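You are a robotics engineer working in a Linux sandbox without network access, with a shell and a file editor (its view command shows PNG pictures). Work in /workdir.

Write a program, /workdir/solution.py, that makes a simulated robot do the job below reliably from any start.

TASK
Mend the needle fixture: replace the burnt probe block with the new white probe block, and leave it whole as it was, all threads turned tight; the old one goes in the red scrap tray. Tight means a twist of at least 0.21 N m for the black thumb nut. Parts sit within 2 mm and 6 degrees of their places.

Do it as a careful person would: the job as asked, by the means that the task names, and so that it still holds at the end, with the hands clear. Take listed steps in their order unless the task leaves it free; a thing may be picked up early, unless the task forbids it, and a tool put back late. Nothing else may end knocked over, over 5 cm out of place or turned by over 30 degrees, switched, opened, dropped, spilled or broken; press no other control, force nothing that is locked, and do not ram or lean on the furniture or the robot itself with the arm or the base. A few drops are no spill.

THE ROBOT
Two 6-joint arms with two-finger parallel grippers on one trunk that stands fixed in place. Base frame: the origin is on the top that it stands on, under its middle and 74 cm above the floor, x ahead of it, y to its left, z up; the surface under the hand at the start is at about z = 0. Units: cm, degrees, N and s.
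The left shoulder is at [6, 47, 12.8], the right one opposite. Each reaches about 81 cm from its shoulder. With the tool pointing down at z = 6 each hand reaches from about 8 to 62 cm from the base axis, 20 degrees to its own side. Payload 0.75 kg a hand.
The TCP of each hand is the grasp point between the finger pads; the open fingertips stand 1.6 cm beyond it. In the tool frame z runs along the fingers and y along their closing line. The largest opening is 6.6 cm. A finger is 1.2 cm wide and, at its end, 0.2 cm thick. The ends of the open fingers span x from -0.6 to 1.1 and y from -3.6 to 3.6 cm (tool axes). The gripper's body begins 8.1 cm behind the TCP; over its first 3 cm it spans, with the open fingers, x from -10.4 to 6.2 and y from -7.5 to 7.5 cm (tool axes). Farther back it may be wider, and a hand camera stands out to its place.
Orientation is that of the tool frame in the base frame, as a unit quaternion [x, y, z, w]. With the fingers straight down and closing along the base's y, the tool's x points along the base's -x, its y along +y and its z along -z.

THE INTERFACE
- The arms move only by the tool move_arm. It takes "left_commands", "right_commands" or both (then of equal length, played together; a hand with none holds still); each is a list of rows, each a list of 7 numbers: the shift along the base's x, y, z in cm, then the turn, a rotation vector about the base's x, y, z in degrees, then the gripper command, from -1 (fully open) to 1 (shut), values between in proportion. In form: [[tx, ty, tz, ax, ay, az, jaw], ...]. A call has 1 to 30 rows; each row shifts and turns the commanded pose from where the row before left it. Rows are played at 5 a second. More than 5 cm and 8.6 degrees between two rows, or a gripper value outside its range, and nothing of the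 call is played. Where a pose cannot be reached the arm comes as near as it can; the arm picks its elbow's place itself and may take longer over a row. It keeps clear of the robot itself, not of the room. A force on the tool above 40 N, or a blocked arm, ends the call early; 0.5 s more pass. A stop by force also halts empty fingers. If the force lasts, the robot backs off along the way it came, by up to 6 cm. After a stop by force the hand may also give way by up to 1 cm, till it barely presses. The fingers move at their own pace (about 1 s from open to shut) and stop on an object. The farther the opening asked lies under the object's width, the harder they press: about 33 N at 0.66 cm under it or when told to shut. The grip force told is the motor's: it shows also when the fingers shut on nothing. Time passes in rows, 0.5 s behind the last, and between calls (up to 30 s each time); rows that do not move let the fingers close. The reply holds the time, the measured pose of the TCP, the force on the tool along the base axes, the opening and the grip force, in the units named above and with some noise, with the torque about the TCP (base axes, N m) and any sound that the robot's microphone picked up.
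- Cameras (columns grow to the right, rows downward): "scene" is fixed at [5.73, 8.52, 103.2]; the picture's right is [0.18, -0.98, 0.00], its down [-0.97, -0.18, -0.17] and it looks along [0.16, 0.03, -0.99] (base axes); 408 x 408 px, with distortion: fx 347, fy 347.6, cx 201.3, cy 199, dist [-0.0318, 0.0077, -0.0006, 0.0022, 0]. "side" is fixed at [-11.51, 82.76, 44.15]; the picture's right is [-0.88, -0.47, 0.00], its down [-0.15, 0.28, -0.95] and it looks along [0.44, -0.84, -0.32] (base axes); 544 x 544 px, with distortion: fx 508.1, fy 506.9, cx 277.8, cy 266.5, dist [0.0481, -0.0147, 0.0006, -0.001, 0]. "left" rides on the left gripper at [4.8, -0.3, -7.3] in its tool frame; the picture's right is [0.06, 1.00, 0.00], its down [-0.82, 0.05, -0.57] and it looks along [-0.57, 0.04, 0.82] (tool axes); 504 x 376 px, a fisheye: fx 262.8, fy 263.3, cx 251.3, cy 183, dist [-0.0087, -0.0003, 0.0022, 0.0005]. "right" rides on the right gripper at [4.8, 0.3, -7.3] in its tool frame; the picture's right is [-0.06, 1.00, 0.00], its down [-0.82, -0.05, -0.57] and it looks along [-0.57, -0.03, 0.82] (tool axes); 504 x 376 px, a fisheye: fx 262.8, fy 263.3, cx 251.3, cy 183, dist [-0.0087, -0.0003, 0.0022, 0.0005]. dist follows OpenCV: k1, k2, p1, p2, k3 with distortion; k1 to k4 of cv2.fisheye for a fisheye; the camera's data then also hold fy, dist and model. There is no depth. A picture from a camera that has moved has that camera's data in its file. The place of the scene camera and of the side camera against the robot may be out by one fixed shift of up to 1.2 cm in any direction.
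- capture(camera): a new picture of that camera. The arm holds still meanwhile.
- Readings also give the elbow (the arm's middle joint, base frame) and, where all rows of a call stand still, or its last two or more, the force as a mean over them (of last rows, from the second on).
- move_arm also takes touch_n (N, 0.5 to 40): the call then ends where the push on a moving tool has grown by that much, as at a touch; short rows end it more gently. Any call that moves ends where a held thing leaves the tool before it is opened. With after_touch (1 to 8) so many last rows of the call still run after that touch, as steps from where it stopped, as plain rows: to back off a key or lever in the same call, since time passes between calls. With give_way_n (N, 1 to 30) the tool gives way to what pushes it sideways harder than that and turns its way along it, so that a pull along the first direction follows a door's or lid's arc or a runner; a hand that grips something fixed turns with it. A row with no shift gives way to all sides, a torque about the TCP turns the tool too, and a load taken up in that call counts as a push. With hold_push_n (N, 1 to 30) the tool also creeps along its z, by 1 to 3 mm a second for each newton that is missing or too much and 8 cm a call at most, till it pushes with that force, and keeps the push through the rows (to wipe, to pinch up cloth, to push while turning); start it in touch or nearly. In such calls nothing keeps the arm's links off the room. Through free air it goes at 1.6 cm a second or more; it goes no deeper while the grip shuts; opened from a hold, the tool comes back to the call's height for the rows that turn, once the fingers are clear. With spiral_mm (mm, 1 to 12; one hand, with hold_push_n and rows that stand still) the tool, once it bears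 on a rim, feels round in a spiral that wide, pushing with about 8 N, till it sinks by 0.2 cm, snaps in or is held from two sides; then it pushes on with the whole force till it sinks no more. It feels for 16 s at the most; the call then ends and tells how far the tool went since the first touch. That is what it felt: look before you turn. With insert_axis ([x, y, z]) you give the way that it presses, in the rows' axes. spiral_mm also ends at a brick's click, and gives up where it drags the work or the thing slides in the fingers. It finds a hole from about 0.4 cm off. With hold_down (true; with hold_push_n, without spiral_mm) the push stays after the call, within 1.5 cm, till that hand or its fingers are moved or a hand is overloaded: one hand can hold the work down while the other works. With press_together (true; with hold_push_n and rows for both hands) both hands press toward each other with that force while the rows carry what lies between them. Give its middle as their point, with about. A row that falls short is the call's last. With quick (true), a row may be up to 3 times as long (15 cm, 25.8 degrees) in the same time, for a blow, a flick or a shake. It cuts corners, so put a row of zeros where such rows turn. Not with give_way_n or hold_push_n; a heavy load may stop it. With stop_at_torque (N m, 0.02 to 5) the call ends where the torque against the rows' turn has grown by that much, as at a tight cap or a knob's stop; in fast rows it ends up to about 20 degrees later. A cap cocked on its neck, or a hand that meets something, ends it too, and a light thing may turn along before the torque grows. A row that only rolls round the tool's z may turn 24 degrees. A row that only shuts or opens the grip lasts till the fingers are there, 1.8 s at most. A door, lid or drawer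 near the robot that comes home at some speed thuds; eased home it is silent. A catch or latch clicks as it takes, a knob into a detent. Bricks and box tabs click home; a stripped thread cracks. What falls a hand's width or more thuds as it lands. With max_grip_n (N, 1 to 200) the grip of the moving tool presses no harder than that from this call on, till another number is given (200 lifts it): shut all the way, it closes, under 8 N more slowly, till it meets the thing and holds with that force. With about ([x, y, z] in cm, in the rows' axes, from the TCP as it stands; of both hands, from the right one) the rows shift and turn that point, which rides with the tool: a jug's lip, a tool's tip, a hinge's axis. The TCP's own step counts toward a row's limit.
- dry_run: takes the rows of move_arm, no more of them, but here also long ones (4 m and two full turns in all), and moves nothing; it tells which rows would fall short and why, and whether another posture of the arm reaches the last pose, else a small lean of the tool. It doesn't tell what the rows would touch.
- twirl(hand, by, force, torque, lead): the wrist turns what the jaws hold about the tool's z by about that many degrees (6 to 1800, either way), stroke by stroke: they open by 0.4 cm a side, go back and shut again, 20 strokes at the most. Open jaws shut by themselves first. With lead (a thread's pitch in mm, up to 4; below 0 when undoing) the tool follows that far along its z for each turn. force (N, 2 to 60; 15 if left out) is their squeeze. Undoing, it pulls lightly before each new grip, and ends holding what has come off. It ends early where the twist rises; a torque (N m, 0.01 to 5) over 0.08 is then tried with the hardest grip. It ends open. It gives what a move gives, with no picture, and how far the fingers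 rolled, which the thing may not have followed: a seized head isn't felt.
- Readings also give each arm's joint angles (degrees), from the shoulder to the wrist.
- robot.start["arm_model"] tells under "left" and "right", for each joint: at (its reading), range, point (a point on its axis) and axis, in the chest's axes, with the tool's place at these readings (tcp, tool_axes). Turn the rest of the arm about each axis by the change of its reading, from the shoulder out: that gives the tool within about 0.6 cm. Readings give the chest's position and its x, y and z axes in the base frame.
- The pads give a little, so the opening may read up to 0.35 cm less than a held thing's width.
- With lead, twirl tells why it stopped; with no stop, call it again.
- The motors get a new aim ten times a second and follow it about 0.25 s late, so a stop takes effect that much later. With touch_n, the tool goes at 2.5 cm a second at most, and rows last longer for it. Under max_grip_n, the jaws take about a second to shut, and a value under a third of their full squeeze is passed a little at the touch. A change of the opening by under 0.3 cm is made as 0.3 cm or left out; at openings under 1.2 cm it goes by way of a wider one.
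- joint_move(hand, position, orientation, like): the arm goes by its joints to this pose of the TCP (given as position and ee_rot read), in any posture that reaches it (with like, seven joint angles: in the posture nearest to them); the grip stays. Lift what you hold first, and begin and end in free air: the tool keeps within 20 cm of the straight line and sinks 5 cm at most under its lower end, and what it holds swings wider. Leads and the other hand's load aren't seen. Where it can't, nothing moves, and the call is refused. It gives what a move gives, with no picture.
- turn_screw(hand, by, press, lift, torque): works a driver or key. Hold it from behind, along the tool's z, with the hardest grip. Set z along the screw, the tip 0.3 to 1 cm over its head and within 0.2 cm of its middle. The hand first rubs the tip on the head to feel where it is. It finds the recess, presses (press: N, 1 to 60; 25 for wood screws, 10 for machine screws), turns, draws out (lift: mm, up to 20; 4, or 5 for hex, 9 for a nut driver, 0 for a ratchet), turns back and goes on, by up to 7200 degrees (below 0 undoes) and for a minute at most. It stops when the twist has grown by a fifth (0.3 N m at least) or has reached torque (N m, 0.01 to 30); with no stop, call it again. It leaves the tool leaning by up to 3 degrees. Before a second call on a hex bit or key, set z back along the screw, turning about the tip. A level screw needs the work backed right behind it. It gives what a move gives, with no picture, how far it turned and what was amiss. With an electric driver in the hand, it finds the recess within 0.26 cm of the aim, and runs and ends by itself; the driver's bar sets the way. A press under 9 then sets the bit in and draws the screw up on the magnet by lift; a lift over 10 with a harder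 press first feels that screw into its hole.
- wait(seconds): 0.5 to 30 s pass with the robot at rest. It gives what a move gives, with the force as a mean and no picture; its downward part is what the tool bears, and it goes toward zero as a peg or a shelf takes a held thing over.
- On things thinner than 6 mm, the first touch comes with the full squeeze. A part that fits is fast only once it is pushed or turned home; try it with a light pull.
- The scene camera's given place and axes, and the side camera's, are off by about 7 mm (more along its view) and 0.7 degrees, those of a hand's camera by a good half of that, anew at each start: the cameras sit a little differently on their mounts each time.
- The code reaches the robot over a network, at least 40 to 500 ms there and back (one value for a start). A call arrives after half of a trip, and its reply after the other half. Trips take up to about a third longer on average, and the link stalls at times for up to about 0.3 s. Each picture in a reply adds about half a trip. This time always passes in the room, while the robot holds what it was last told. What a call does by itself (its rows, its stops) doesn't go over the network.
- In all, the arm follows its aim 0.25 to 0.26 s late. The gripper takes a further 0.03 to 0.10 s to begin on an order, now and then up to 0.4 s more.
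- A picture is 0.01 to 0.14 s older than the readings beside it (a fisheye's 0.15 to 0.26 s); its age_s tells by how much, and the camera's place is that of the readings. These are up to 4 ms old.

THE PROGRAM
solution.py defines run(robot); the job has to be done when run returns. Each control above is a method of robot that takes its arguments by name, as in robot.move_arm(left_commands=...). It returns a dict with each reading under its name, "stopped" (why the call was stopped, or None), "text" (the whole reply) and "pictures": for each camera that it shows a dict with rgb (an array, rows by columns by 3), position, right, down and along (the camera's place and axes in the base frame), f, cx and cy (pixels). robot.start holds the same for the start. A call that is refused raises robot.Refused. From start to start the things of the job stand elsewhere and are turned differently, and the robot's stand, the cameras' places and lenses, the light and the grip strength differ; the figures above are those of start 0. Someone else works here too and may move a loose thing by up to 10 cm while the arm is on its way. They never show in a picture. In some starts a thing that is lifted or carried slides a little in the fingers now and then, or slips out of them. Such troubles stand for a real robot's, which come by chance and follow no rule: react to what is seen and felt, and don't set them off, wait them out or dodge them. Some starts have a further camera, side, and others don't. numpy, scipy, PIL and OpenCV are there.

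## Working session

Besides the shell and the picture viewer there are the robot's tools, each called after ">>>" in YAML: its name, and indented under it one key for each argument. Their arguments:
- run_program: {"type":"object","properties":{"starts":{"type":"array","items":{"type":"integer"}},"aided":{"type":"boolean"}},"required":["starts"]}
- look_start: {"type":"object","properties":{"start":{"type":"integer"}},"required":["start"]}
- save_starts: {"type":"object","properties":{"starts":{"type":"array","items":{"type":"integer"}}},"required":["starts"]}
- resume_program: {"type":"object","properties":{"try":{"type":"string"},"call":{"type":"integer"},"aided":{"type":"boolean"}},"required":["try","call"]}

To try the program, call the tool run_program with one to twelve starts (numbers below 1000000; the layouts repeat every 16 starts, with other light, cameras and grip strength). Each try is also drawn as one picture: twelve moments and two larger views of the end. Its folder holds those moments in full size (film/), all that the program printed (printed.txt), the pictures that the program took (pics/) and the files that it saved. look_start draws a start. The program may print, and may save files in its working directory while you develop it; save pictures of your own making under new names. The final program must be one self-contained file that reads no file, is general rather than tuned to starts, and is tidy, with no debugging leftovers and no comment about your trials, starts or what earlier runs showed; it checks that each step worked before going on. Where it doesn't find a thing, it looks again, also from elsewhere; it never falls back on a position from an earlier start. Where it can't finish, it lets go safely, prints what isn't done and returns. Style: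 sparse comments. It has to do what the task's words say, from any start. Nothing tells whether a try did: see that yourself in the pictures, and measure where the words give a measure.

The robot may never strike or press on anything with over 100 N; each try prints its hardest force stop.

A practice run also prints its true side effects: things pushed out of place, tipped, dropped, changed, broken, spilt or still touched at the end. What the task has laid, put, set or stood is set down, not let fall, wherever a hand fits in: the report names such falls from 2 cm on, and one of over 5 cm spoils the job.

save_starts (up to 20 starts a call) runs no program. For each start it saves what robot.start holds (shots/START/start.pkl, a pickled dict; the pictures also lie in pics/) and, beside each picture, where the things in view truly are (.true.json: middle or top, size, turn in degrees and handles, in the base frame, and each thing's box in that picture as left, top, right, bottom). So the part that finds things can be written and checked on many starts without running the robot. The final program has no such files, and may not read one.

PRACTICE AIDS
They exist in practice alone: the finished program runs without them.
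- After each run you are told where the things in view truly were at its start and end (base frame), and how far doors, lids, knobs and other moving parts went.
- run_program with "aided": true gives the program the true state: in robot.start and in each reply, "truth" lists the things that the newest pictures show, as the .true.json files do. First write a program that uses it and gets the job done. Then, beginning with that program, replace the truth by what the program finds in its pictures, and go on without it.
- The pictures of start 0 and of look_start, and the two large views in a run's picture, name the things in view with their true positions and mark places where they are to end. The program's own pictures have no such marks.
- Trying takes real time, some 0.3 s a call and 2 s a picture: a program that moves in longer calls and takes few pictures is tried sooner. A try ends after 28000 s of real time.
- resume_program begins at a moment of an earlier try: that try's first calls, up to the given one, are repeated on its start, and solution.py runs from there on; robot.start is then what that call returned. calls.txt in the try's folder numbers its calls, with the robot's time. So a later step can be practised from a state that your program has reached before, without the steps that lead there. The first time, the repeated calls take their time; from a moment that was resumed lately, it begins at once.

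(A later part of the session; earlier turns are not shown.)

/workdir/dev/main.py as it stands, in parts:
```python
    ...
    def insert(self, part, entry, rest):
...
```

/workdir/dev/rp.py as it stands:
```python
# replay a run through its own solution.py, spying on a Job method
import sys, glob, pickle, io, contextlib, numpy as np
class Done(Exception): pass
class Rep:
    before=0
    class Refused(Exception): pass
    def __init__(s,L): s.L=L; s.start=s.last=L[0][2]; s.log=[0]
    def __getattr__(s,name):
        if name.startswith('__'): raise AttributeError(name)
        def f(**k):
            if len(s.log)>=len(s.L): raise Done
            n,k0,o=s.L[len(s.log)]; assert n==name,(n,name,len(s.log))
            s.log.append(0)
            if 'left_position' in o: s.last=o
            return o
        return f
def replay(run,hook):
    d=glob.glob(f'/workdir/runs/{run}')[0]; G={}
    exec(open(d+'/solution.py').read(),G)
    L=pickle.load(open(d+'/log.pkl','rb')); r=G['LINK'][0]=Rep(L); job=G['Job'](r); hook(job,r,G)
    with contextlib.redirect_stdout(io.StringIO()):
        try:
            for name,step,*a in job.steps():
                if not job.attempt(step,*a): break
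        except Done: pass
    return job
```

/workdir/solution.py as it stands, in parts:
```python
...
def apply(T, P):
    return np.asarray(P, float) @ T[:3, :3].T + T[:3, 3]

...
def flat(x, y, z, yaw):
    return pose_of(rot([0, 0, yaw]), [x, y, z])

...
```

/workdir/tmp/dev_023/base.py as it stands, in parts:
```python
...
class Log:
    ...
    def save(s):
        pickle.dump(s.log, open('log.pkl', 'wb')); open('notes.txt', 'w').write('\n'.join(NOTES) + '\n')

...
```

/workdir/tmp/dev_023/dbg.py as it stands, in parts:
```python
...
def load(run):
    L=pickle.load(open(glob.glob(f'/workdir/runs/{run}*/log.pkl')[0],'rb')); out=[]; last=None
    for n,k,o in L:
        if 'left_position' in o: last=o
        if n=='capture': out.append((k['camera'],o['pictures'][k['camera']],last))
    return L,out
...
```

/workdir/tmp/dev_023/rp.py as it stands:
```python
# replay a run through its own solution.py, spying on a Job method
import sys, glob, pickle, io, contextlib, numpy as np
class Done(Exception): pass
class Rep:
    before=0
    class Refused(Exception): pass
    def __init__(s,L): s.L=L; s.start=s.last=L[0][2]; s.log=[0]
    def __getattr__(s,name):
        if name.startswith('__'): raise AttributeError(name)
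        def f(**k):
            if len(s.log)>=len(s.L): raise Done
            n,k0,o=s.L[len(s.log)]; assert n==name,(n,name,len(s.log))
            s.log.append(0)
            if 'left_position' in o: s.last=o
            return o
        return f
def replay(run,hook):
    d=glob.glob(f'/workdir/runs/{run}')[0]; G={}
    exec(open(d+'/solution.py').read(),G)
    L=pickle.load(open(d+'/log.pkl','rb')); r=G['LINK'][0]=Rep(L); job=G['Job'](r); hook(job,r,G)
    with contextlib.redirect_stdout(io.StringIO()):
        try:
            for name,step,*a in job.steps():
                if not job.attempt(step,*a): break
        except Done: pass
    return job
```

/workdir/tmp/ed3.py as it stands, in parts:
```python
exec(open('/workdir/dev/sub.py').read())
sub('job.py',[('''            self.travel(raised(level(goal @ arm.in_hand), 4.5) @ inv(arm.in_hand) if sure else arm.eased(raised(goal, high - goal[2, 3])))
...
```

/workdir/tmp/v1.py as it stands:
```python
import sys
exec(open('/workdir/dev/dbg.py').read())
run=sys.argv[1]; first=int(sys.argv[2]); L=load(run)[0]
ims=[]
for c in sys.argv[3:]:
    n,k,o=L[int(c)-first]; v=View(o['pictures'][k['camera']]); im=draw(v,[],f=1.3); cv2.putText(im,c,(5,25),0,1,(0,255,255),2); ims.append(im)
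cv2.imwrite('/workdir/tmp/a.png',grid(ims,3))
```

View /workdir/runs/024_start94/film.png

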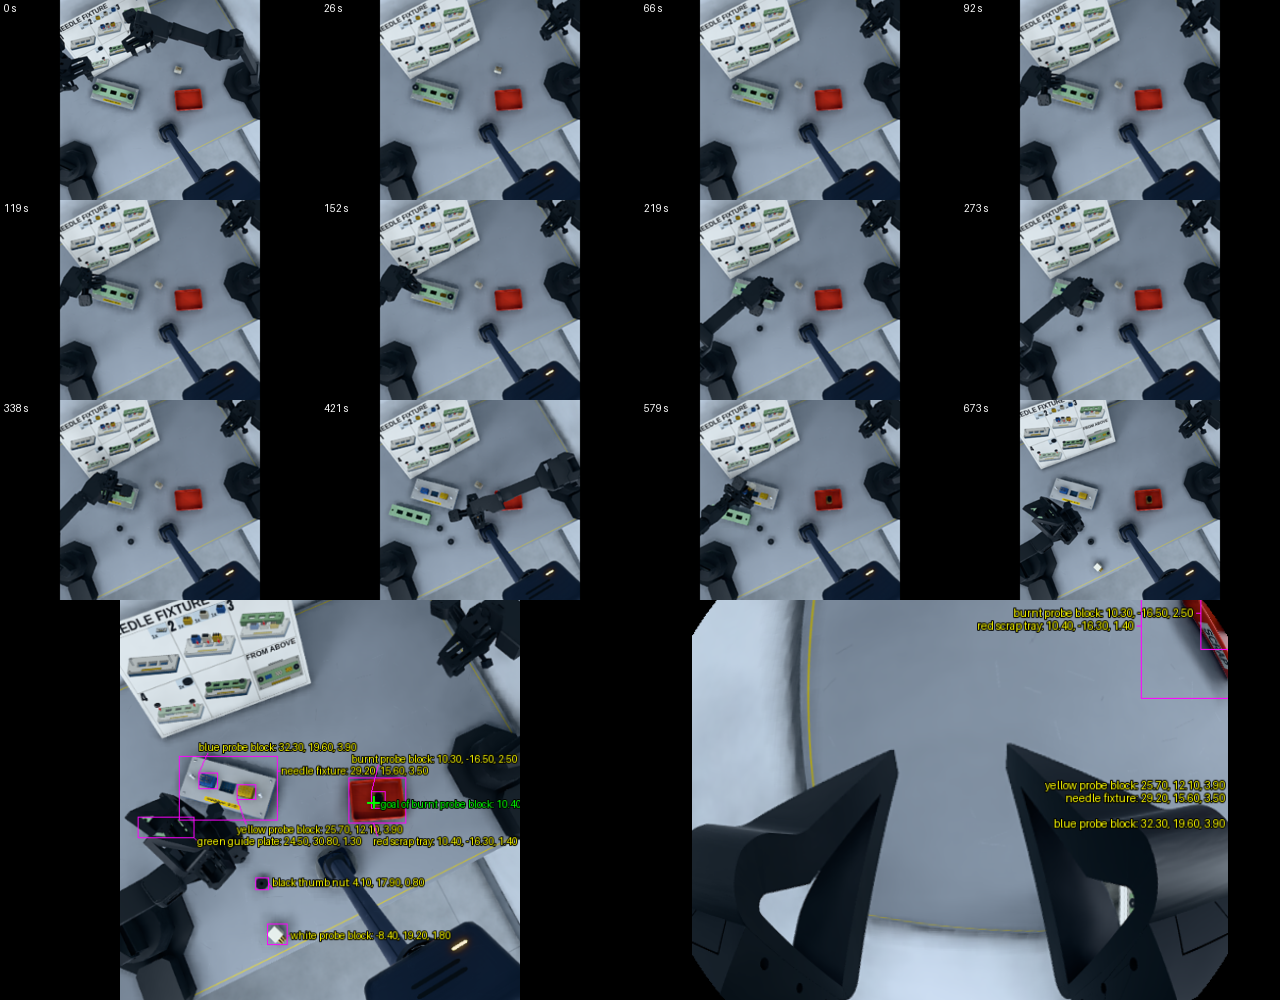

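```bash
cd /workdir && sed -n '/^\[304 523\] held/,$p' runs/024_start94/notes.txt | grep -v tipped | cut -c1-190 | head -40; for s in 88 83 85 90 81; do echo == $s; sed -n '/DROPPED/,$p' runs/024_start$s/notes.txt | grep -v "^\[.*\] \(see\|turned\|seated\|centre\|held\|line up\|sink\)" | sed 's/black.*//' | cut -c1-150 | head -22; done
```

```text
[304 523] held 44 0.59 [  0.31  -1.16  -0.38   1.32 -19.95   1.04]
[304 523] SNAG the white block has shifted in the fingers
      truth needl[28.9, 15.3, 3.5]-131/0 white[30.5, 15.4, 7.5]-137/1 green[24.5, 30.8, 1.3]-130/0 black[12.1, 20.2, 0.8]-75/0 black[4.1, 17.9, 0.8]-166/0 burnt[10.3, -16.5, 2.5]159/0
[307 526] held 40 0.77 [  0.85  -1.13  -0.31   1.33 -19.95   1.05]
[309 529] held 46 0.79 [  1.28  -1.16  -0.49   1.34 -19.95   1.11]
[309 529] see 164 0.96 [ 0.01 -0.03  0.   -0.25  0.02  0.08] [  28.31   15.78   -0.   -130.32    0.24] [0.01 0.01 0.02]
[313 534] held 40 0.68 [  1.3   -1.14  -0.43   1.34 -19.95   1.09]
[313 534] see 155 0.95 [-0.   -0.02  0.02 -0.27  0.05 -0.  ] [  28.32   15.78   -0.02 -130.24    0.26] [0.01 0.01 0.01]
[313 534] line up 0.56 3.10 [-0.02  0.09 -0.1  -0.13  0.1  -8.84]
[317 539] held 37 0.69 [  0.79  -0.72  -0.7    1.34 -19.95   1.08]
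[317 539] see 161 0.97 [-0.03  0.01  0.   -0.22  0.01  0.07] [  28.33   15.74   -0.   -130.29    0.21] [0.01 0.01 0.01]
[317 539] line up 0.88 3.54 [ 0.69  0.12  0.34 -0.38 -0.35 -8.96]
[321 544] held 37 0.69 [  0.85  -0.67  -0.6    1.06 -18.31   1.18]
[321 544] see 147 0.90 [ 0.    0.    0.   -0.23  0.    0.14] [  28.31   15.75   -0.   -130.35    0.22] [0.01 0.01 0.01]
[321 544] line up 0.37 3.27 [ 0.05 -0.29  0.09  0.91 -1.06 -8.96]
[325 549] held 43 0.60 [  0.33  -0.54  -0.71   1.06 -18.31   1.17]
[325 549] SNAG the white block has shifted in the fingers
      truth needl[28.9, 15.3, 3.5]-131/0 white[29.9, 15.9, 7.0]-137/2 green[24.5, 30.8, 1.3]-130/0 black[12.1, 20.2, 0.8]-75/0 black[4.1, 17.9, 0.8]-166/0 burnt[10.3, -16.5, 2.5]159/0
[328 552] held 38 0.70 [  0.91  -0.64  -0.46   1.06 -18.31   1.18]
[330 554] held 48 0.70 [ 1.46 -1.16 -1.18  1.63 13.73 -0.07]
[330 554] see 163 0.94 [ 0.04 -0.    0.01 -0.18  0.07  0.11] [  28.27   15.76   -0.01 -130.34    0.19] [0.01 0.01 0.02]
[334 560] held 41 0.71 [ 1.96 -1.15 -1.19  1.63 13.73 -0.07]
[334 560] see 137 0.97 [ 0.04  0.14 -0.04 -0.09  0.07 -0.21] [  28.31   15.54    0.04 -130.05    0.11] [0.02 0.01 0.01]
[334 560] line up 0.51 3.17 [-0.32 -0.23 -0.04  0.09  0.18  5.02]
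[338 564] held 49 0.85 [ 1.56 -1.17 -2.14  1.73 42.07 -0.59]
[338 564] see 140 0.95 [ 0.03  0.1  -0.05 -0.02  0.12 -0.1 ] [  28.33   15.53    0.05 -130.11    0.12] [0.02 0.01 0.01]
[338 564] line up 1.19 3.49 [  0.21   0.27   0.9   22.66 -17.17   5.43]
[342 570] held 50 0.83 [ 1.79 -1.13 -1.98  1.67 42.21 -1.06]
[342 570] see 146 0.85 [-0.13  0.03 -0.01 -0.18  0.26 -0.38] [  28.47   15.57    0.01 -129.76    0.22] [0.01 0.01 0.01]
[342 570] line up 3.19 3.13 [-0.22 -0.19 -0.05 -0.2  -0.83 54.43]
[346 575] held 41 0.72 [ 1.73 -1.13 -2.08  1.68 42.21 -1.09]
[346 575] SEE POOR 130 0.78
[346 575] SEE POOR 65 0.38
[346 575] SEE POOR 119 0.71
[346 575] SEE POOR 79 0.50
[346 575] SEE POOR 54 0.48
[346 575] see 130 0.78 [-0.09  0.01 -0.01 -0.21  0.06 -0.27] [  28.43   15.57    0.01 -129.79    0.19] [0.01 0.01 0.01]
[346 575] line up 3.53 3.27 [-0.04 -0.09  0.05  0.63  1.34 60.97]
[350 580] held 40 0.66 [ 1.35 -0.82 -2.2   1.68 42.2  -1.09]
[350 580] SEE POOR 76 0.62
== 88
[236 448] DROPPED [ 0.28 -1.72  0.16]
[236 448] SNAG test drop
      truth needl[35.8, 15.1, 3.5]-102/0 white[35.4, 15.2, 3.9]-102/0 green[21.1, 16.2, 1.3]-60/180 
[250 499] plate 183 0.73 [ 21.64  16.14  -1.13 119.92   7.36]
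[250 499] plate 195 0.75 [ 21.45  16.04  -1.09 119.74   7.1 ]
[253 511] SNAG the guide plate is not where it was
      truth needl[35.8, 15.1, 3.5]-102/0 white[35.4, 15.2, 3.9]-102/0 green[21.1, 16.2, 1.3]-60/180 
[257 522] plate 177 0.73 [ 21.18  16.37  -1.44 119.86   6.02]
[260 534] plate 186 0.80 [ 21.35  16.35  -1.64 119.86   1.34]
[262 545] SNAG stopped in row 3 (left hand): the force on the tool passed its limit at 46 N (the readings are from after the stop); the commanded pose
      truth needl[35.8, 15.1, 3.5]-102/0 white[35.4, 15.2, 3.9]-102/0 green[21.1, 16.2, 1.3]-60/180 
[267 550] plate 180 0.79 [ 21.39  16.41  -1.68 119.91   0.  ]
[269 561] SNAG stopped in row 3 (left hand): the force on the tool passed its limit at 42 N (the readings are from after the stop); the commanded pose
      truth needl[35.8, 15.1, 3.5]-102/0 white[35.4, 15.2, 3.9]-102/0 green[21.1, 16.2, 1.3]-60/180 
[274 567] plate 186 0.80 [ 21.39  16.38  -1.65 119.87   0.21]
[276 577] plate 173 0.76 [ 21.41  16.35  -1.71 119.81   0.54]
[278 585] SNAG stopped in row 3 (left hand): the force on the tool passed its limit at 47 N (the readings are from after the stop); the commanded pose
      truth needl[35.8, 15.1, 3.5]-102/0 white[35.4, 15.2, 3.9]-102/0 green[21.1, 16.2, 1.3]-60/180 
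[283 591] plate 186 0.81 [ 21.41  16.37  -1.57 119.78   0.13]
[285 600] plate 173 0.76 [ 21.37  16.35  -1.72 119.82   0.35]
[288 609] SNAG stopped in row 3 (left hand): the force on the tool passed its limit at 41 N (the readings are from after the stop); the commanded pose
      truth needl[35.8, 15.1, 3.5]-102/0 white[35.4, 15.2, 3.9]-102/0 green[21.1, 16.2, 1.3]-60/180 
== 83
[290 483] DROPPED [ 0.94 -1.96 -0.01]
[290 483] SNAG test drop
      truth needl[30.0, 7.6, 3.5]-97/0 white[29.7, 7.7, 3.9]-97/0 green[20.1, 7.7, 1.3]-97/180 
[295 488] plate 140 0.73 [ 19.05   7.97  -1.74 -97.07   3.88]
[298 498] plate 186 0.79 [ 19.21   7.86  -1.63 -97.1    0.06]
[302 510] plate 173 0.77 [ 19.15   7.84  -1.69 -97.13   0.2 ]
[306 517] plate 164 0.77 [ 19.15   7.84  -1.7  -97.1    0.07]
[310 524] plate 164 0.77 [ 19.14   7.86  -1.72 -97.1    0.09]
[312 530] SNAG stopped in row 3 (left hand): the force on the tool passed its limit at 45 N (the readings are from after the stop); the commanded pose
      truth needl[30.0, 7.6, 3.5]-97/0 white[29.7, 7.7, 3.9]-97/0 green[20.1, 7.7, 1.3]-97/180 
[317 536] plate 185 0.80 [ 19.2    7.89  -1.64 -97.1    0.13]
[319 545] plate 176 0.78 [ 19.14   7.84  -1.69 -97.18   0.09]
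[323 553] plate 168 0.77 [ 19.13   7.86  -1.72 -97.07   0.05]
[324 558] SNAG stopped in row 3 (left hand): the force on the tool passed its limit at 44 N (the readings are from after the stop); the commanded pose
      truth needl[30.0, 7.6, 3.5]-97/0 white[29.7, 7.7, 3.9]-97/0 green[20.1, 7.7, 1.3]-97/180 
[329 564] plate 178 0.78 [ 19.23   7.86  -1.65 -97.01   0.18]
[332 574] plate 172 0.76 [ 19.17   7.84  -1.64 -97.09   0.16]
[336 583] plate 166 0.78 [ 19.15   7.84  -1.71 -97.08   0.05]
[340 590] plate 164 0.77 [ 19.14   7.86  -1.73 -97.18   0.07]
[341 594] SNAG stopped in row 3 (left hand): the force on the tool passed its limit at 44 N (the readings are from after the stop); the commanded pose
      truth needl[30.0, 7.6, 3.5]-97/0 white[29.7, 7.7, 3.9]-97/0 green[20.1, 7.7, 1.3]-97/180 
[346 599] plate 184 0.79 [ 19.19   7.87  -1.62 -97.09   0.15]
== 85
[307 474] DROPPED [-0.88  5.33  0.18]
[307 474] SNAG test drop
      truth needl[34.2, 1.5, 3.5]-98/0 white[33.8, 1.5, 3.9]82/0 green[44.7, 1.8, 3.0]-89/124 
[332 540] SNAG the guide plate is not to be seen
      truth needl[34.2, 1.5, 3.5]-98/0 white[33.8, 1.5, 3.9]82/0 green[44.7, 1.8, 3.0]-89/124 
[356 605] SNAG the guide plate is not to be seen
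      truth needl[34.2, 1.5, 3.5]-98/0 white[33.8, 1.5, 3.9]82/0 green[44.7, 1.8, 3.0]-89/124 
[380 666] SNAG the guide plate is not to be seen
      truth needl[34.2, 1.5, 3.5]-98/0 white[33.8, 1.5, 3.9]82/0 green[44.7, 1.8, 3.0]-89/124 
[404 729] SNAG the guide plate is not to be seen
      truth needl[34.2, 1.5, 3.5]-98/0 white[33.8, 1.5, 3.9]82/0 green[44.7, 1.8, 3.0]-89/124 
[428 791] SNAG the guide plate is not to be seen
      truth needl[34.2, 1.5, 3.5]-98/0 white[33.8, 1.5, 3.9]82/0 green[44.7, 1.8, 3.0]-89/124 
== 90
[285 504] DROPPED [ 0.77 -3.44  0.14]
[285 504] SNAG test drop
      truth 
[292 521] plate 165 0.76 [ 24.91   8.42  -1.75 -81.83   2.36]
[295 534] plate 182 0.77 [ 25.05   8.64  -1.66 -82.04   0.36]
[299 546] plate 180 0.78 [ 25.08   8.57  -1.7  -81.96   0.18]
[303 554] plate 170 0.75 [ 25.09   8.56  -1.73 -81.91   0.21]
[306 561] tipped 0.71 0.71
[308 564] tipped 0.65 0.65
[308 564] tipped 0.65 0.14
[308 564] tipped 0.65 0.21
[308 564] tipped 0.65 0.12
[308 564] tipped 0.65 0.14
[314 574] DROPPED [-0.03  1.08  0.02]
[314 574] SNAG test drop
      truth needl[35.7, 10.2, 3.5]-92/0 white[35.4, 10.3, 3.9]87/0 green[39.8, 9.9, 5.7]-92/90 
[341 656] SNAG the guide plate is not to be seen
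      truth needl[35.7, 10.2, 3.5]-92/0 white[35.4, 10.3, 3.9]87/0 green[39.8, 9.9, 5.7]-92/90 
[368 742] SNAG the guide plate is not to be seen
      truth needl[35.7, 10.2, 3.5]-92/0 white[35.4, 10.3, 3.9]87/0 green[39.8, 9.9, 5.7]-92/90 
[395 826] SNAG the guide plate is not to be seen
      truth needl[35.7, 10.2, 3.5]-92/0 white[35.4, 10.3, 3.9]87/0 green[39.8, 9.9, 5.7]-92/90 
== 81
[268 426] DROPPED [ 1.17 -1.7  -0.16]
[268 426] SNAG test drop
      truth needl[35.0, 8.2, 3.5]-101/0 white[34.6, 8.3, 3.9]79/0 green[29.3, 6.7, 4.3]-85/0 
[273 432] plate 180 1.00 [ 29.24   6.73   3.03 -86.11   0.27]
[276 436] plate 237 0.98 [ 29.3    6.68   3.01 -86.05   0.27]
[278 439] plate 231 0.99 [ 29.28   6.61   2.99 -85.99   0.27]
[281 441] plate 220 0.98 [ 29.31   6.6    3.01 -86.09   0.14]
[284 446] lift 0.51 [-0.3  0.2 -5. ]
[285 447] lift 1.67 [ 1.6 -1.8 -3.5]
[286 449] lift 2.57 [-0.3  0.2 -4.7]
[287 450] lift 3.59 [ 0.8  0.9 -5. ]
[288 452] lift 4.37 [ 0.3  0.4 -4.6]
[289 453] lift 5.35 [ 0.1  1.2 -4.5]
[298 464] DROPPED [-0.21 -0.14 -0.01]
[298 464] SNAG test drop
      truth needl[35.0, 8.2, 3.5]-101/0 white[34.6, 8.3, 3.9]79/0 green[34.7, 8.2, 7.3]-101/6 
[303 469] plate 230 0.95 [  34.59    8.26    6.04 -101.96    6.68]
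[306 474] plate 222 0.93 [  34.68    8.27    6.06 -101.99    6.58]
[308 476] plate 200 0.86 [  34.72    8.23    6.02 -101.99    6.56]
[310 478] plate 197 0.88 [  34.7     8.23    6.02 -101.96    6.53]
[313 483] lift 0.58 [-0.5  0.5 -4.5]
      truth needl[35.0, 8.2, 3.5]-101/0 white[34.6, 8.3, 3.9]79/0 green[34.6, 8.2, 4.3]-100/1 
```

```bash
cd /workdir && python3 - <<'E'
import pickle,re
from PIL import Image
import numpy as np
ims=[]
for s in (88,83,85,90,81):
    t=open(f'runs/024_start{s}/notes.txt').read()
    L=pickle.load(open(f'runs/024_start{s}/log.pkl','rb'))
    for c in map(int,re.findall(r'\[(\d+) \d+\] DROPPED',t)):
        caps=[i for i in range(c+2,len(L)) if L[i][0]=='capture'][:1]
        for i in caps:
            ims.append(np.asarray(L[i][2]['pictures'][L[i][1]['camera']]['rgb'],np.uint8)); print(s,c,i)
ims+=[0*ims[0]]*(-len(ims)%3)
Image.fromarray(np.vstack([np.hstack(ims[i:i+3]) for i in range(0,len(ims),3)])).save('tmp/a.png')
E
```

```text
88 236 241
83 290 295
85 307 312
90 285 290
90 314 319
81 268 273
81 298 303
```

View /workdir/tmp/a.png

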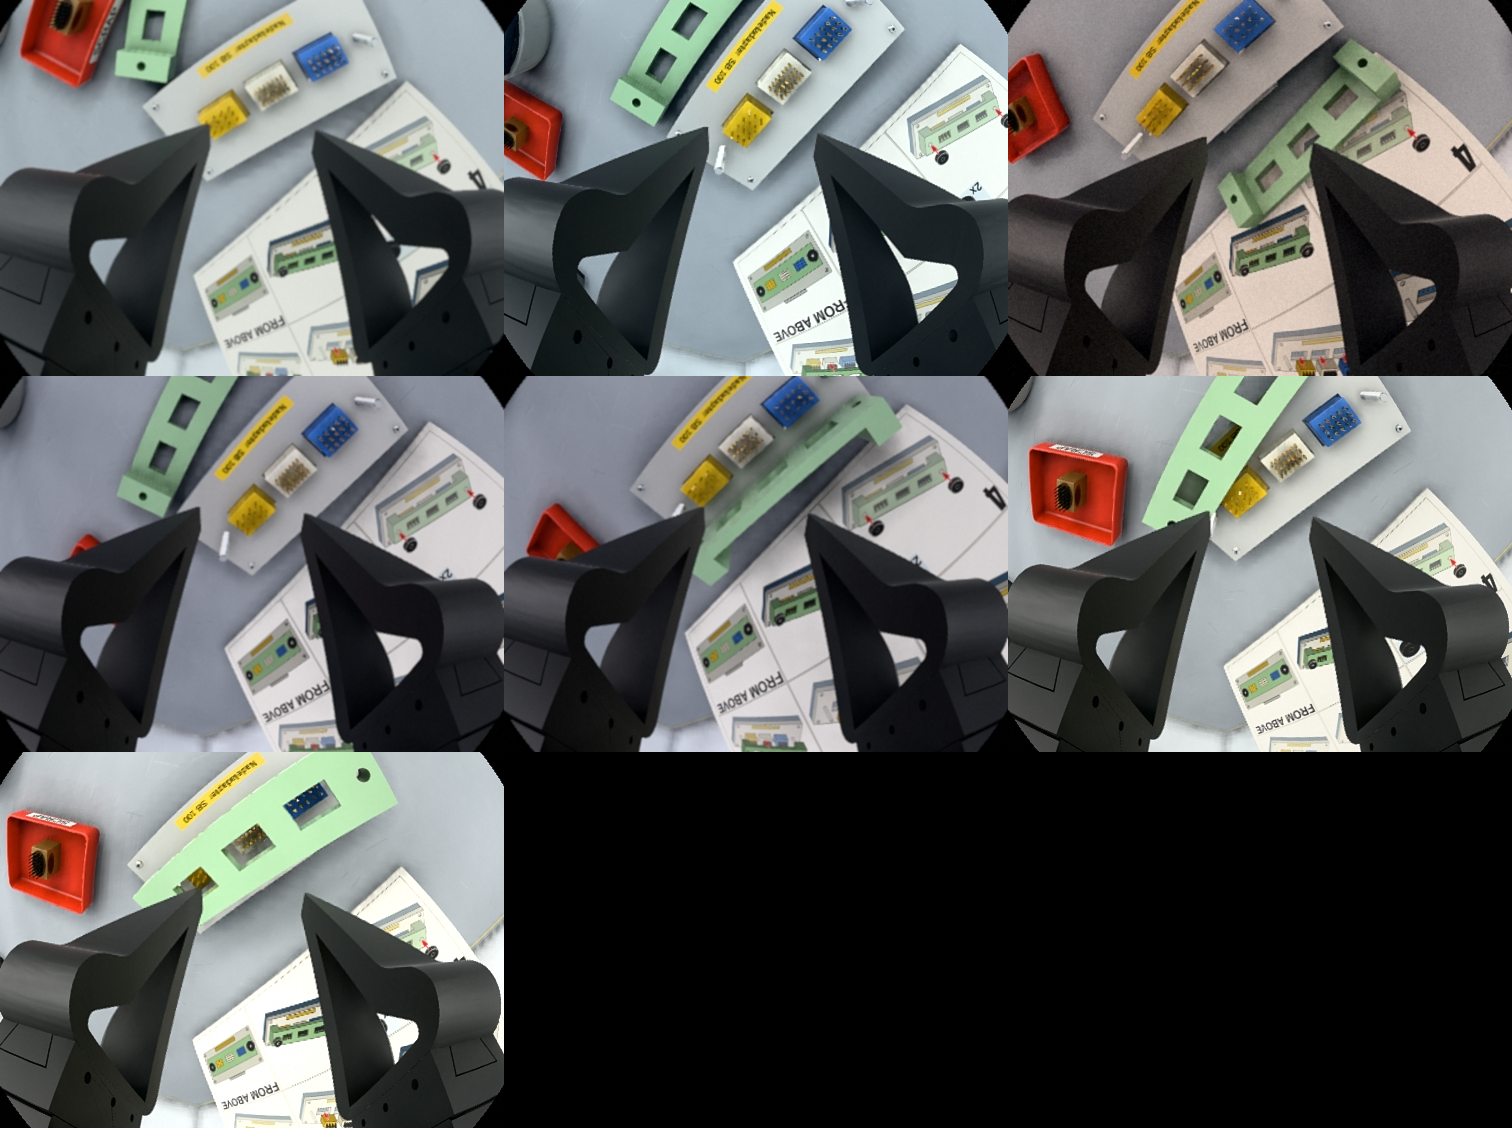

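```bash
cd /workdir && cat > tmp/held1.py <<'E'
import sys,glob,pickle
sys.path.insert(0,'/workdir/dev')
from rp import *
from multiprocessing import Pool
def one(run):
    out=[]
    def hook(job,r,G):
        plain=job.see_held
        def spy(sight):
            arm=sight.arm; part=arm.held; before=arm.in_hand.copy(); n=len(G['NOTES'])
            rec=dict(run=run,call=len(r.log)-1,hand=arm.hand,part=part.name,turn=part.turn,width=arm.width,mount=arm.mount.copy(),before=before,pose=arm.pose,pic=r.L[len(r.log)-1][2]['pictures'][arm.hand])
            try: plain(sight)
            finally:
                rec['after']=arm.in_hand.copy(); rec['note']=G['NOTES'][-1] if len(G['NOTES'])>n else ''; out.append(rec)
        job.see_held=spy
    try: replay(run,hook)
    except AssertionError as e: print(run,'diverged',e)
    return out
runs=[d.split('/')[-1] for p in ('022','023','024') for d in sorted(glob.glob(f'/workdir/runs/{p}*'))]
with Pool(2) as p: R=sum(p.map(one,runs,1),[])
pickle.dump(R,open('/workdir/tmp/held.pkl','wb')); print(len(R))
E
OMP_NUM_THREADS=1 timeout 570 python3 tmp/held1.py
```

```text
723
```

```bash
cd /workdir && cat > tmp/held2.py <<'E'
import sys,pickle,re
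sys.path.insert(0,'/workdir')
from solution import *
R=pickle.load(open('/workdir/tmp/held.pkl','rb'))
H={'thumb nut':2.2,'guide plate':2.8,'burnt block':3.3,'white block':3.3}
for name in H:
    rows=[]
    for i,r in enumerate(R):
        if r['part']!=name or 'held' not in r['note'] or r['run']=='024_start94' or r['run']=='024_start90': continue
        c,s=map(float,r['note'].split('held')[1].split()[:2])
        P=r['after']@flat(0,0,0,r['turn'] if name=='thumb nut' else 0)
        p=apply(P,[0,0,H[name]-1])-[0,0,1]
        rows.append([i,c,s,*p,np.degrees(P[0,2]),np.degrees(P[1,2])])
    A=np.array(rows); print(name,len(A)); print(np.percentile(A[:,1:],[0,2,10,50,90,98,100],axis=0))
    for a in A:
        if abs(a[3])>0.45 or abs(a[4])>0.3 or abs(a[5])>0.5 or abs(a[6])>3 or a[2]<0.7: print('  ',R[int(a[0])]['run'],R[int(a[0])]['call'],a)
E
python3 tmp/held2.py
```

```text
thumb nut 250
[[39.    0.72 -0.27 -0.02 -0.47 -6.03 -2.4 ]
 [43.    0.8  -0.18 -0.02 -0.22 -3.6  -0.29]
 [44.9   0.82 -0.12 -0.01 -0.12 -1.29 -0.  ]
 [50.    0.93 -0.05  0.   -0.01 -0.    0.  ]
 [54.    1.    0.02  0.01  0.12 -0.    0.  ]
 [55.    1.    0.1   0.02  0.3  -0.    1.45]
 [56.    1.    0.19  0.03  0.35 -0.    1.78]]
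   022_start64 127 [109.    54.     1.     0.02   0.01   0.24  -5.76  -0.57]
   022_start66 89 [160.    54.     0.98  -0.01   0.01   0.1   -6.03  -1.16]
   022_start66 368 [180.    50.     0.94  -0.12   0.     0.01  -4.44   1.23]
   022_start66 372 [181.    51.     0.96  -0.12   0.     0.01  -4.44   1.23]
   022_start66 375 [182.    48.     0.91  -0.12   0.     0.01  -4.44   1.23]
   023_start67 158 [294.    52.     0.96   0.1   -0.02  -0.44  -3.34   1.78]
   023_start67 160 [295.    52.     0.96   0.11  -0.02  -0.47  -3.34   1.78]
   023_start79 346 [561.    55.     1.     0.06  -0.01  -0.04  -3.59  -0.24]
   023_start79 348 [562.    55.     1.     0.06  -0.01  -0.04  -3.59  -0.24]
   023_start79 350 [563.    55.     1.     0.06  -0.01  -0.04  -3.58  -0.24]
guide plate 141
[[171.     0.83  -0.2   -0.01  -0.17  -1.14  -0.02]
 [173.6    0.85  -0.19  -0.01  -0.14  -0.78  -0.01]
 [183.     0.88  -0.16  -0.    -0.12  -0.37  -0.01]
 [192.     0.92  -0.04   0.     0.11   0.13  -0.  ]
 [205.     0.98   0.09   0.01   0.52   0.49   0.01]
 [211.     0.99   0.2    0.01   0.75   0.72   0.01]
 [212.     1.     0.21   0.02   0.98   0.76   0.01]]
   022_start60 150 [  4.   201.     0.97  -0.09   0.     0.53  -0.09  -0.  ]
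   022_start60 152 [  5.   201.     0.97  -0.08   0.     0.52  -0.1   -0.  ]
   022_start62 167 [ 62.   211.     0.97   0.02   0.     0.98  -0.43   0.  ]
   022_start64 149 [110.   202.     0.95  -0.08   0.01   0.53   0.04   0.  ]
   022_start64 151 [111.   201.     0.95  -0.07   0.01   0.52   0.02   0.  ]
   022_start65 245 [142.   205.     0.98  -0.03   0.     0.51  -0.12   0.  ]
   022_start65 247 [143.   196.     0.94  -0.03   0.     0.52  -0.14   0.  ]
   022_start65 252 [144.   187.     0.89  -0.03  -0.     0.51  -0.18   0.  ]
   022_start65 253 [145.   189.     0.9   -0.03  -0.     0.51  -0.17   0.01]
   022_start65 254 [146.   187.     0.89  -0.03  -0.     0.51  -0.17   0.01]
   022_start65 255 [147.   185.     0.89  -0.03  -0.     0.51  -0.2    0.01]
   022_start65 256 [148.   188.     0.9   -0.03  -0.     0.51  -0.18   0.01]
   022_start65 260 [149.   188.     0.9   -0.03   0.     0.52  -0.15   0.01]
   022_start65 270 [150.   191.     0.91  -0.02  -0.     0.5   -0.81   0.01]
   022_start66 172 [163.   190.     0.92  -0.     0.01   0.57  -0.07   0.  ]
   022_start66 174 [164.   187.     0.9    0.     0.     0.57  -0.05   0.  ]
   022_start68 172 [191.   201.     0.93   0.09  -0.     0.6   -0.29   0.  ]
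   022_start68 174 [192.   203.     0.94   0.1   -0.     0.6   -0.22   0.01]
   022_start69 264 [226.   192.     0.92  -0.07   0.01   0.53   0.23  -0.  ]
   022_start69 266 [227.   177.     0.85  -0.07  -0.     0.53   0.24  -0.  ]
   022_start69 271 [228.   185.     0.89  -0.07   0.01   0.53   0.2   -0.01]
   022_start70 188 [242.   212.     0.98  -0.08   0.01   0.98  -0.63   0.  ]
   022_start70 276 [253.   183.     0.86   0.11   0.     0.74  -0.49  -0.01]
   022_start70 279 [254.   178.     0.84   0.1    0.01   0.76  -0.37  -0.01]
burnt block 118
[[54.    0.74 -0.2  -0.08 -0.5  -4.58 -0.57]
 [61.    0.81 -0.19 -0.03 -0.4  -4.39 -0.45]
 [64.7   0.84 -0.14 -0.02 -0.28 -1.95 -0.15]
 [72.    0.93 -0.05 -0.   -0.01 -0.    0.  ]
 [79.    1.    0.03  0.02  0.18  0.    0.21]
 [81.    1.    0.1   0.03  0.37  0.01  0.62]
 [81.    1.    0.13  0.03  0.58  0.01  0.73]]
   022_start61 215 [33.   70.    0.87  0.    0.01  0.27 -3.44 -0.17]
   022_start61 217 [34.   74.    0.92  0.01  0.01  0.24 -3.44 -0.17]
   023_start64 200 [274.    80.     1.     0.02  -0.     0.28  -4.04   0.12]
   023_start64 202 [275.    77.     0.96   0.03  -0.     0.26  -4.04   0.12]
   023_start76 175 [465.    70.     0.92  -0.08  -0.08  -0.11  -4.58   0.73]
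   023_start76 177 [466.    72.     0.93  -0.18   0.     0.21  -4.58   0.73]
   023_start76 179 [467.    77.     1.    -0.16  -0.01   0.17  -4.57   0.72]
   023_start77 235 [494.    76.     0.92   0.01  -0.03   0.58  -0.    -0.  ]
   023_start80 211 [574.    77.     1.     0.08   0.     0.01  -4.01  -0.06]
   024_start83 230 [619.    71.     0.91  -0.04  -0.    -0.5   -0.01   0.  ]
white block 152
[[54.    0.72 -0.31 -0.06 -0.33 -4.91 -0.44]
 [57.    0.8  -0.27 -0.04 -0.29 -4.62 -0.32]
 [61.    0.83 -0.21 -0.02 -0.16 -2.24 -0.16]
 [71.    0.9  -0.1   0.    0.06 -0.01 -0.  ]
 [78.    0.99  0.06  0.01  0.23 -0.    0.05]
 [79.98  1.    0.13  0.02  0.36  0.    0.17]
 [80.    1.    0.32  0.04  0.48  0.01  0.56]]
   022_start66 29 [158.    75.     0.97  -0.18  -0.02   0.19  -4.91  -0.07]
   023_start67 275 [315.    80.     1.    -0.17   0.     0.23  -4.62  -0.18]
   023_start67 277 [316.    77.     0.94  -0.18   0.01   0.24  -4.62  -0.18]
   023_start67 281 [317.    72.     0.89  -0.18   0.     0.22  -4.63  -0.18]
   023_start67 285 [318.    77.     0.94  -0.18   0.     0.23  -4.63  -0.18]
```

```bash
cd /workdir && sed -n '/MARK 5/,/MARK 6/p' runs/024_start94/notes.txt | cut -c1-230 | sed 's/needl.*burnt/burnt/'; cat runs/024_start94/printed.txt | head -5 | cut -c1-150; python3 tmp/v1.py 024_start94 0 215 217 219 221 223 226
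```

```text
MARK 5 call 190
[190 356] ===== scrap the burnt block
[193 360] see 219 0.96 [ 0.11  0.03  0.02 -0.12  0.5   0.  ] [  28.37   15.7    -0.02 -130.8     0.5 ] [0.02 0.01 0.02]
[195 363] see 188 0.97 [-0.07 -0.02 -0.01 -0.18  0.46 -0.04] [  28.38   15.72    0.01 -130.75    0.48] [0.01 0.01 0.01]
[198 366] see 185 0.97 [-0.06 -0.02  0.01 -0.13  0.38 -0.11] [  28.39   15.72   -0.01 -130.67    0.39] [0.01 0.01 0.01]
[202 372] lift 0.84 [-0.3 -0.1 -3. ]
[203 374] lift 1.74 [ 0.  -0.3 -2.4]
[204 376] lift 2.67 [ 0.3 -0.5 -2.4]
[205 376] tipped 0.72 0.97
[205 376] held 77 0.97 [-0.14 -0.02  0.05  0.28 -1.63  0.06]
[205 376] spot burnt block 3.02 [  16.      0.      0.   -100.49    0.  ]
[207 380] held 79 1.00 [-0.15 -0.02  0.08  0.28 -1.62  0.11]
[209 383] sink 0 0.19 [ 0.01  0.02  0.17 -0.08  0.08  0.4 ] [0.3 0.1 1. ]
[210 384] sink 0 -0.40 [-0.03 -0.01 -0.2  -0.16  0.15  0.11] [-0.1 -0.3 14.4]
[213 387] small burnt block 101 0.87 [  15.9     0.03   -0.17 -100.22    0.13]
[217 399] small burnt block 35 0.31 [ 15.08   0.49   0.02 -98.8    0.09]
[217 399] small burnt block 98 0.69 [  11.05    1.12    0.08 -103.86    0.47]
[217 399] small burnt block 62 0.53 [ 4.46 -1.63  0.11 57.36  0.5 ]
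[217 399] small burnt block 71 0.59 [ 19.92   7.9   -0.03 -82.42   0.4 ]
[217 399] SNAG the burnt block is not where it was
      truth burnt[10.2, 1.2, 2.1]-100/0
[221 405] scrapped? []
[221 405] small burnt block 87 0.64 [12.41  0.14 -0.01 56.17  0.37]
[221 405] small burnt block 81 0.59 [ 5.11 -1.07 -0.04 15.11  0.22]
[221 405] small burnt block 72 0.67 [21.15  6.68  0.01 15.39  0.24]
[223 412] scrapped? [(array([ 1.55, -4.76,  0.  ]), np.float32(0.73559797))]
[223 412] small burnt block 93 0.82 [  11.1     1.83   -0.11 -104.68    0.27]
[226 419] small burnt block 109 0.93 [  10.53    1.52   -0.2  -105.03    0.44]
[229 422] small burnt block 110 0.97 [  10.48    1.5    -0.08 -104.78    0.67]
[233 427] small burnt block 101 0.91 [  10.45    1.5    -0.04 -104.5     0.28]
[236 431] held 74 0.94 [ 0.1  -0.01 -0.03 -0.    0.    0.02]
[238 435] held 63 0.89 [ 0.03 -0.   -0.08 -0.    0.    0.06]
[238 435] tray 106 1.00 [ 10.5  -15.98  -0.23  64.86   0.38] [0.01 0.03]
[240 438] held 68 0.93 [ 0.04 -0.01 -0.07 -0.    0.    0.08]
[240 438] tray 96 1.00 [ 10.49 -15.94  -0.2   64.88   0.35] [0.02 0.02]
[242 442] sink 0 1.01 [-0.03 -0.18  1.02  0.12 -0.12  0.01] [-1.1  0.8  1.6]
[243 444] sink 0 0.02 [-0.05 -0.05  0.34  0.45 -0.22  0.1 ] [ 0.1 -0.7 10.6]
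[246 447] scrapped? [(array([-0.35, -0.44,  0.  ]), np.float32(0.8915402))]
MARK 6 call 246
the burnt block is not where it was
stopped in row 5 (left hand): the force on the tool passed its limit at 41 N (the readings are from after the stop); the commanded pose is now the mea
the white block has shifted in the fingers
the white block has shifted in the fingers
the fixture is not in sightTraceback (most recent call last):
  File "/workdir/tmp/v1.py", line 6, in <module>
    n,k,o=L[int(c)-first]; v=View(o['pictures'][k['camera']]); im=draw(v,[],f=1.3); cv2.putText(im,c,(5,25),0,1,(0,255,255),2); ims.append(im)
                                                ~^^^^^^^^^^
KeyError: 'camera'
```

View /workdir/tmp/a.png

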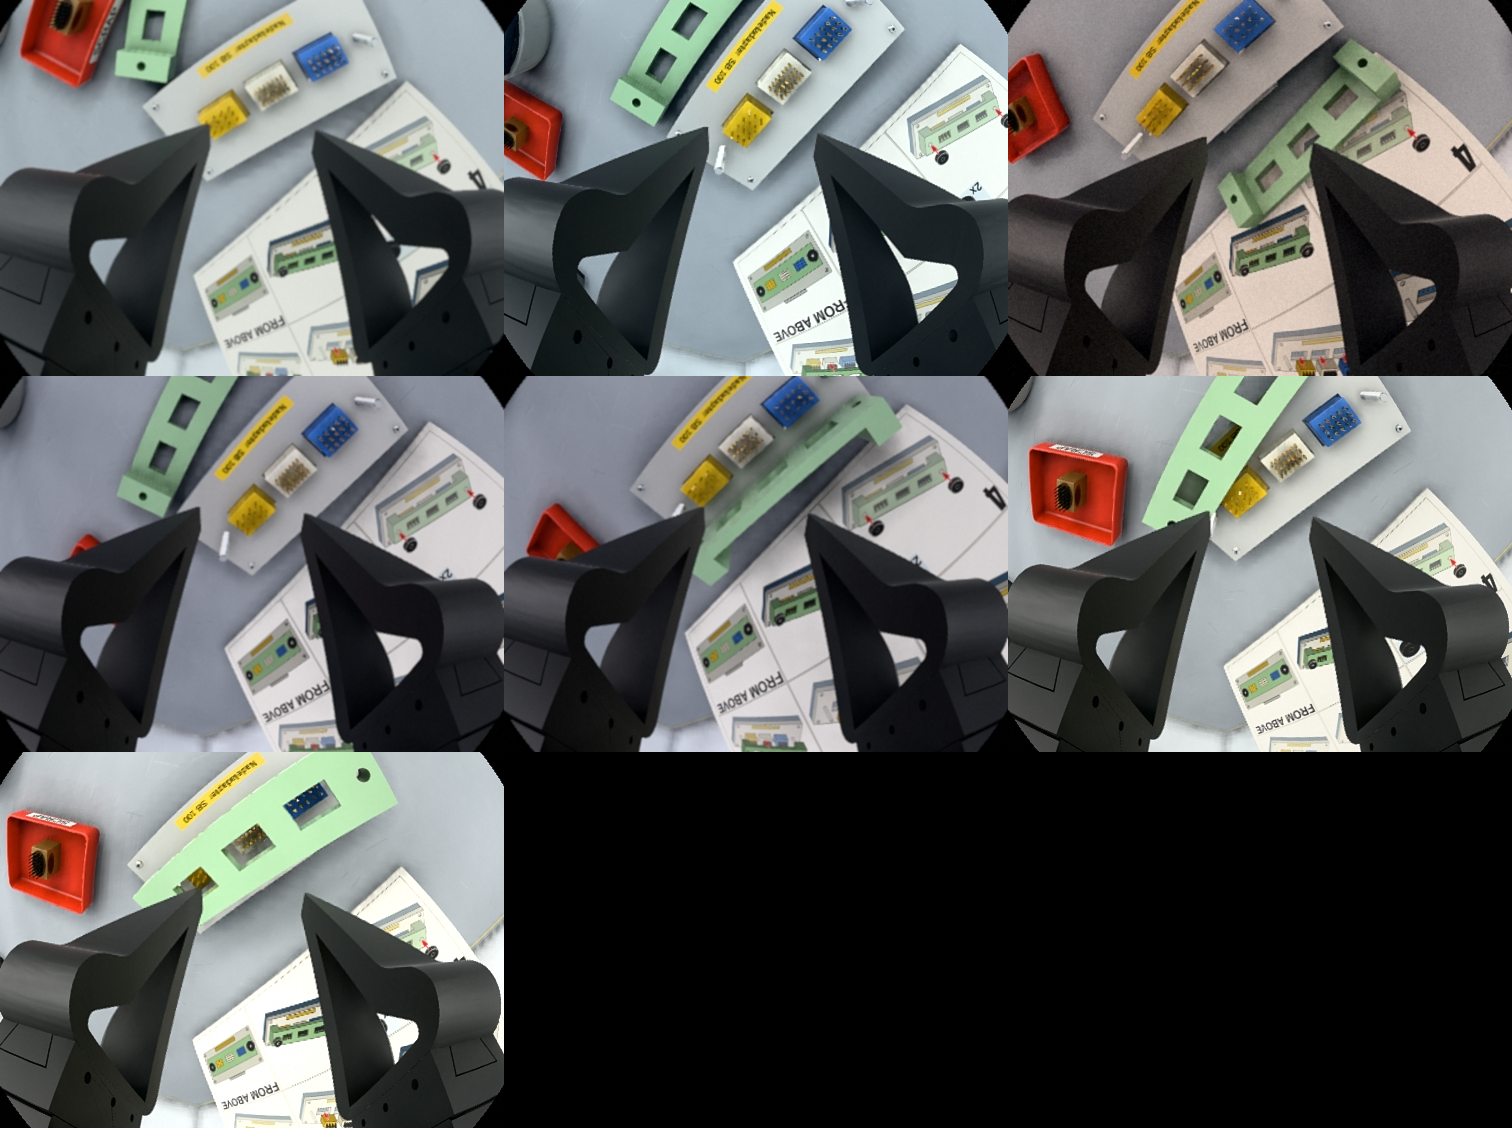

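```bash
cd /workdir && python3 tmp/v1.py 024_start94 0 217 221 223 259
```

```text
(no output)
```

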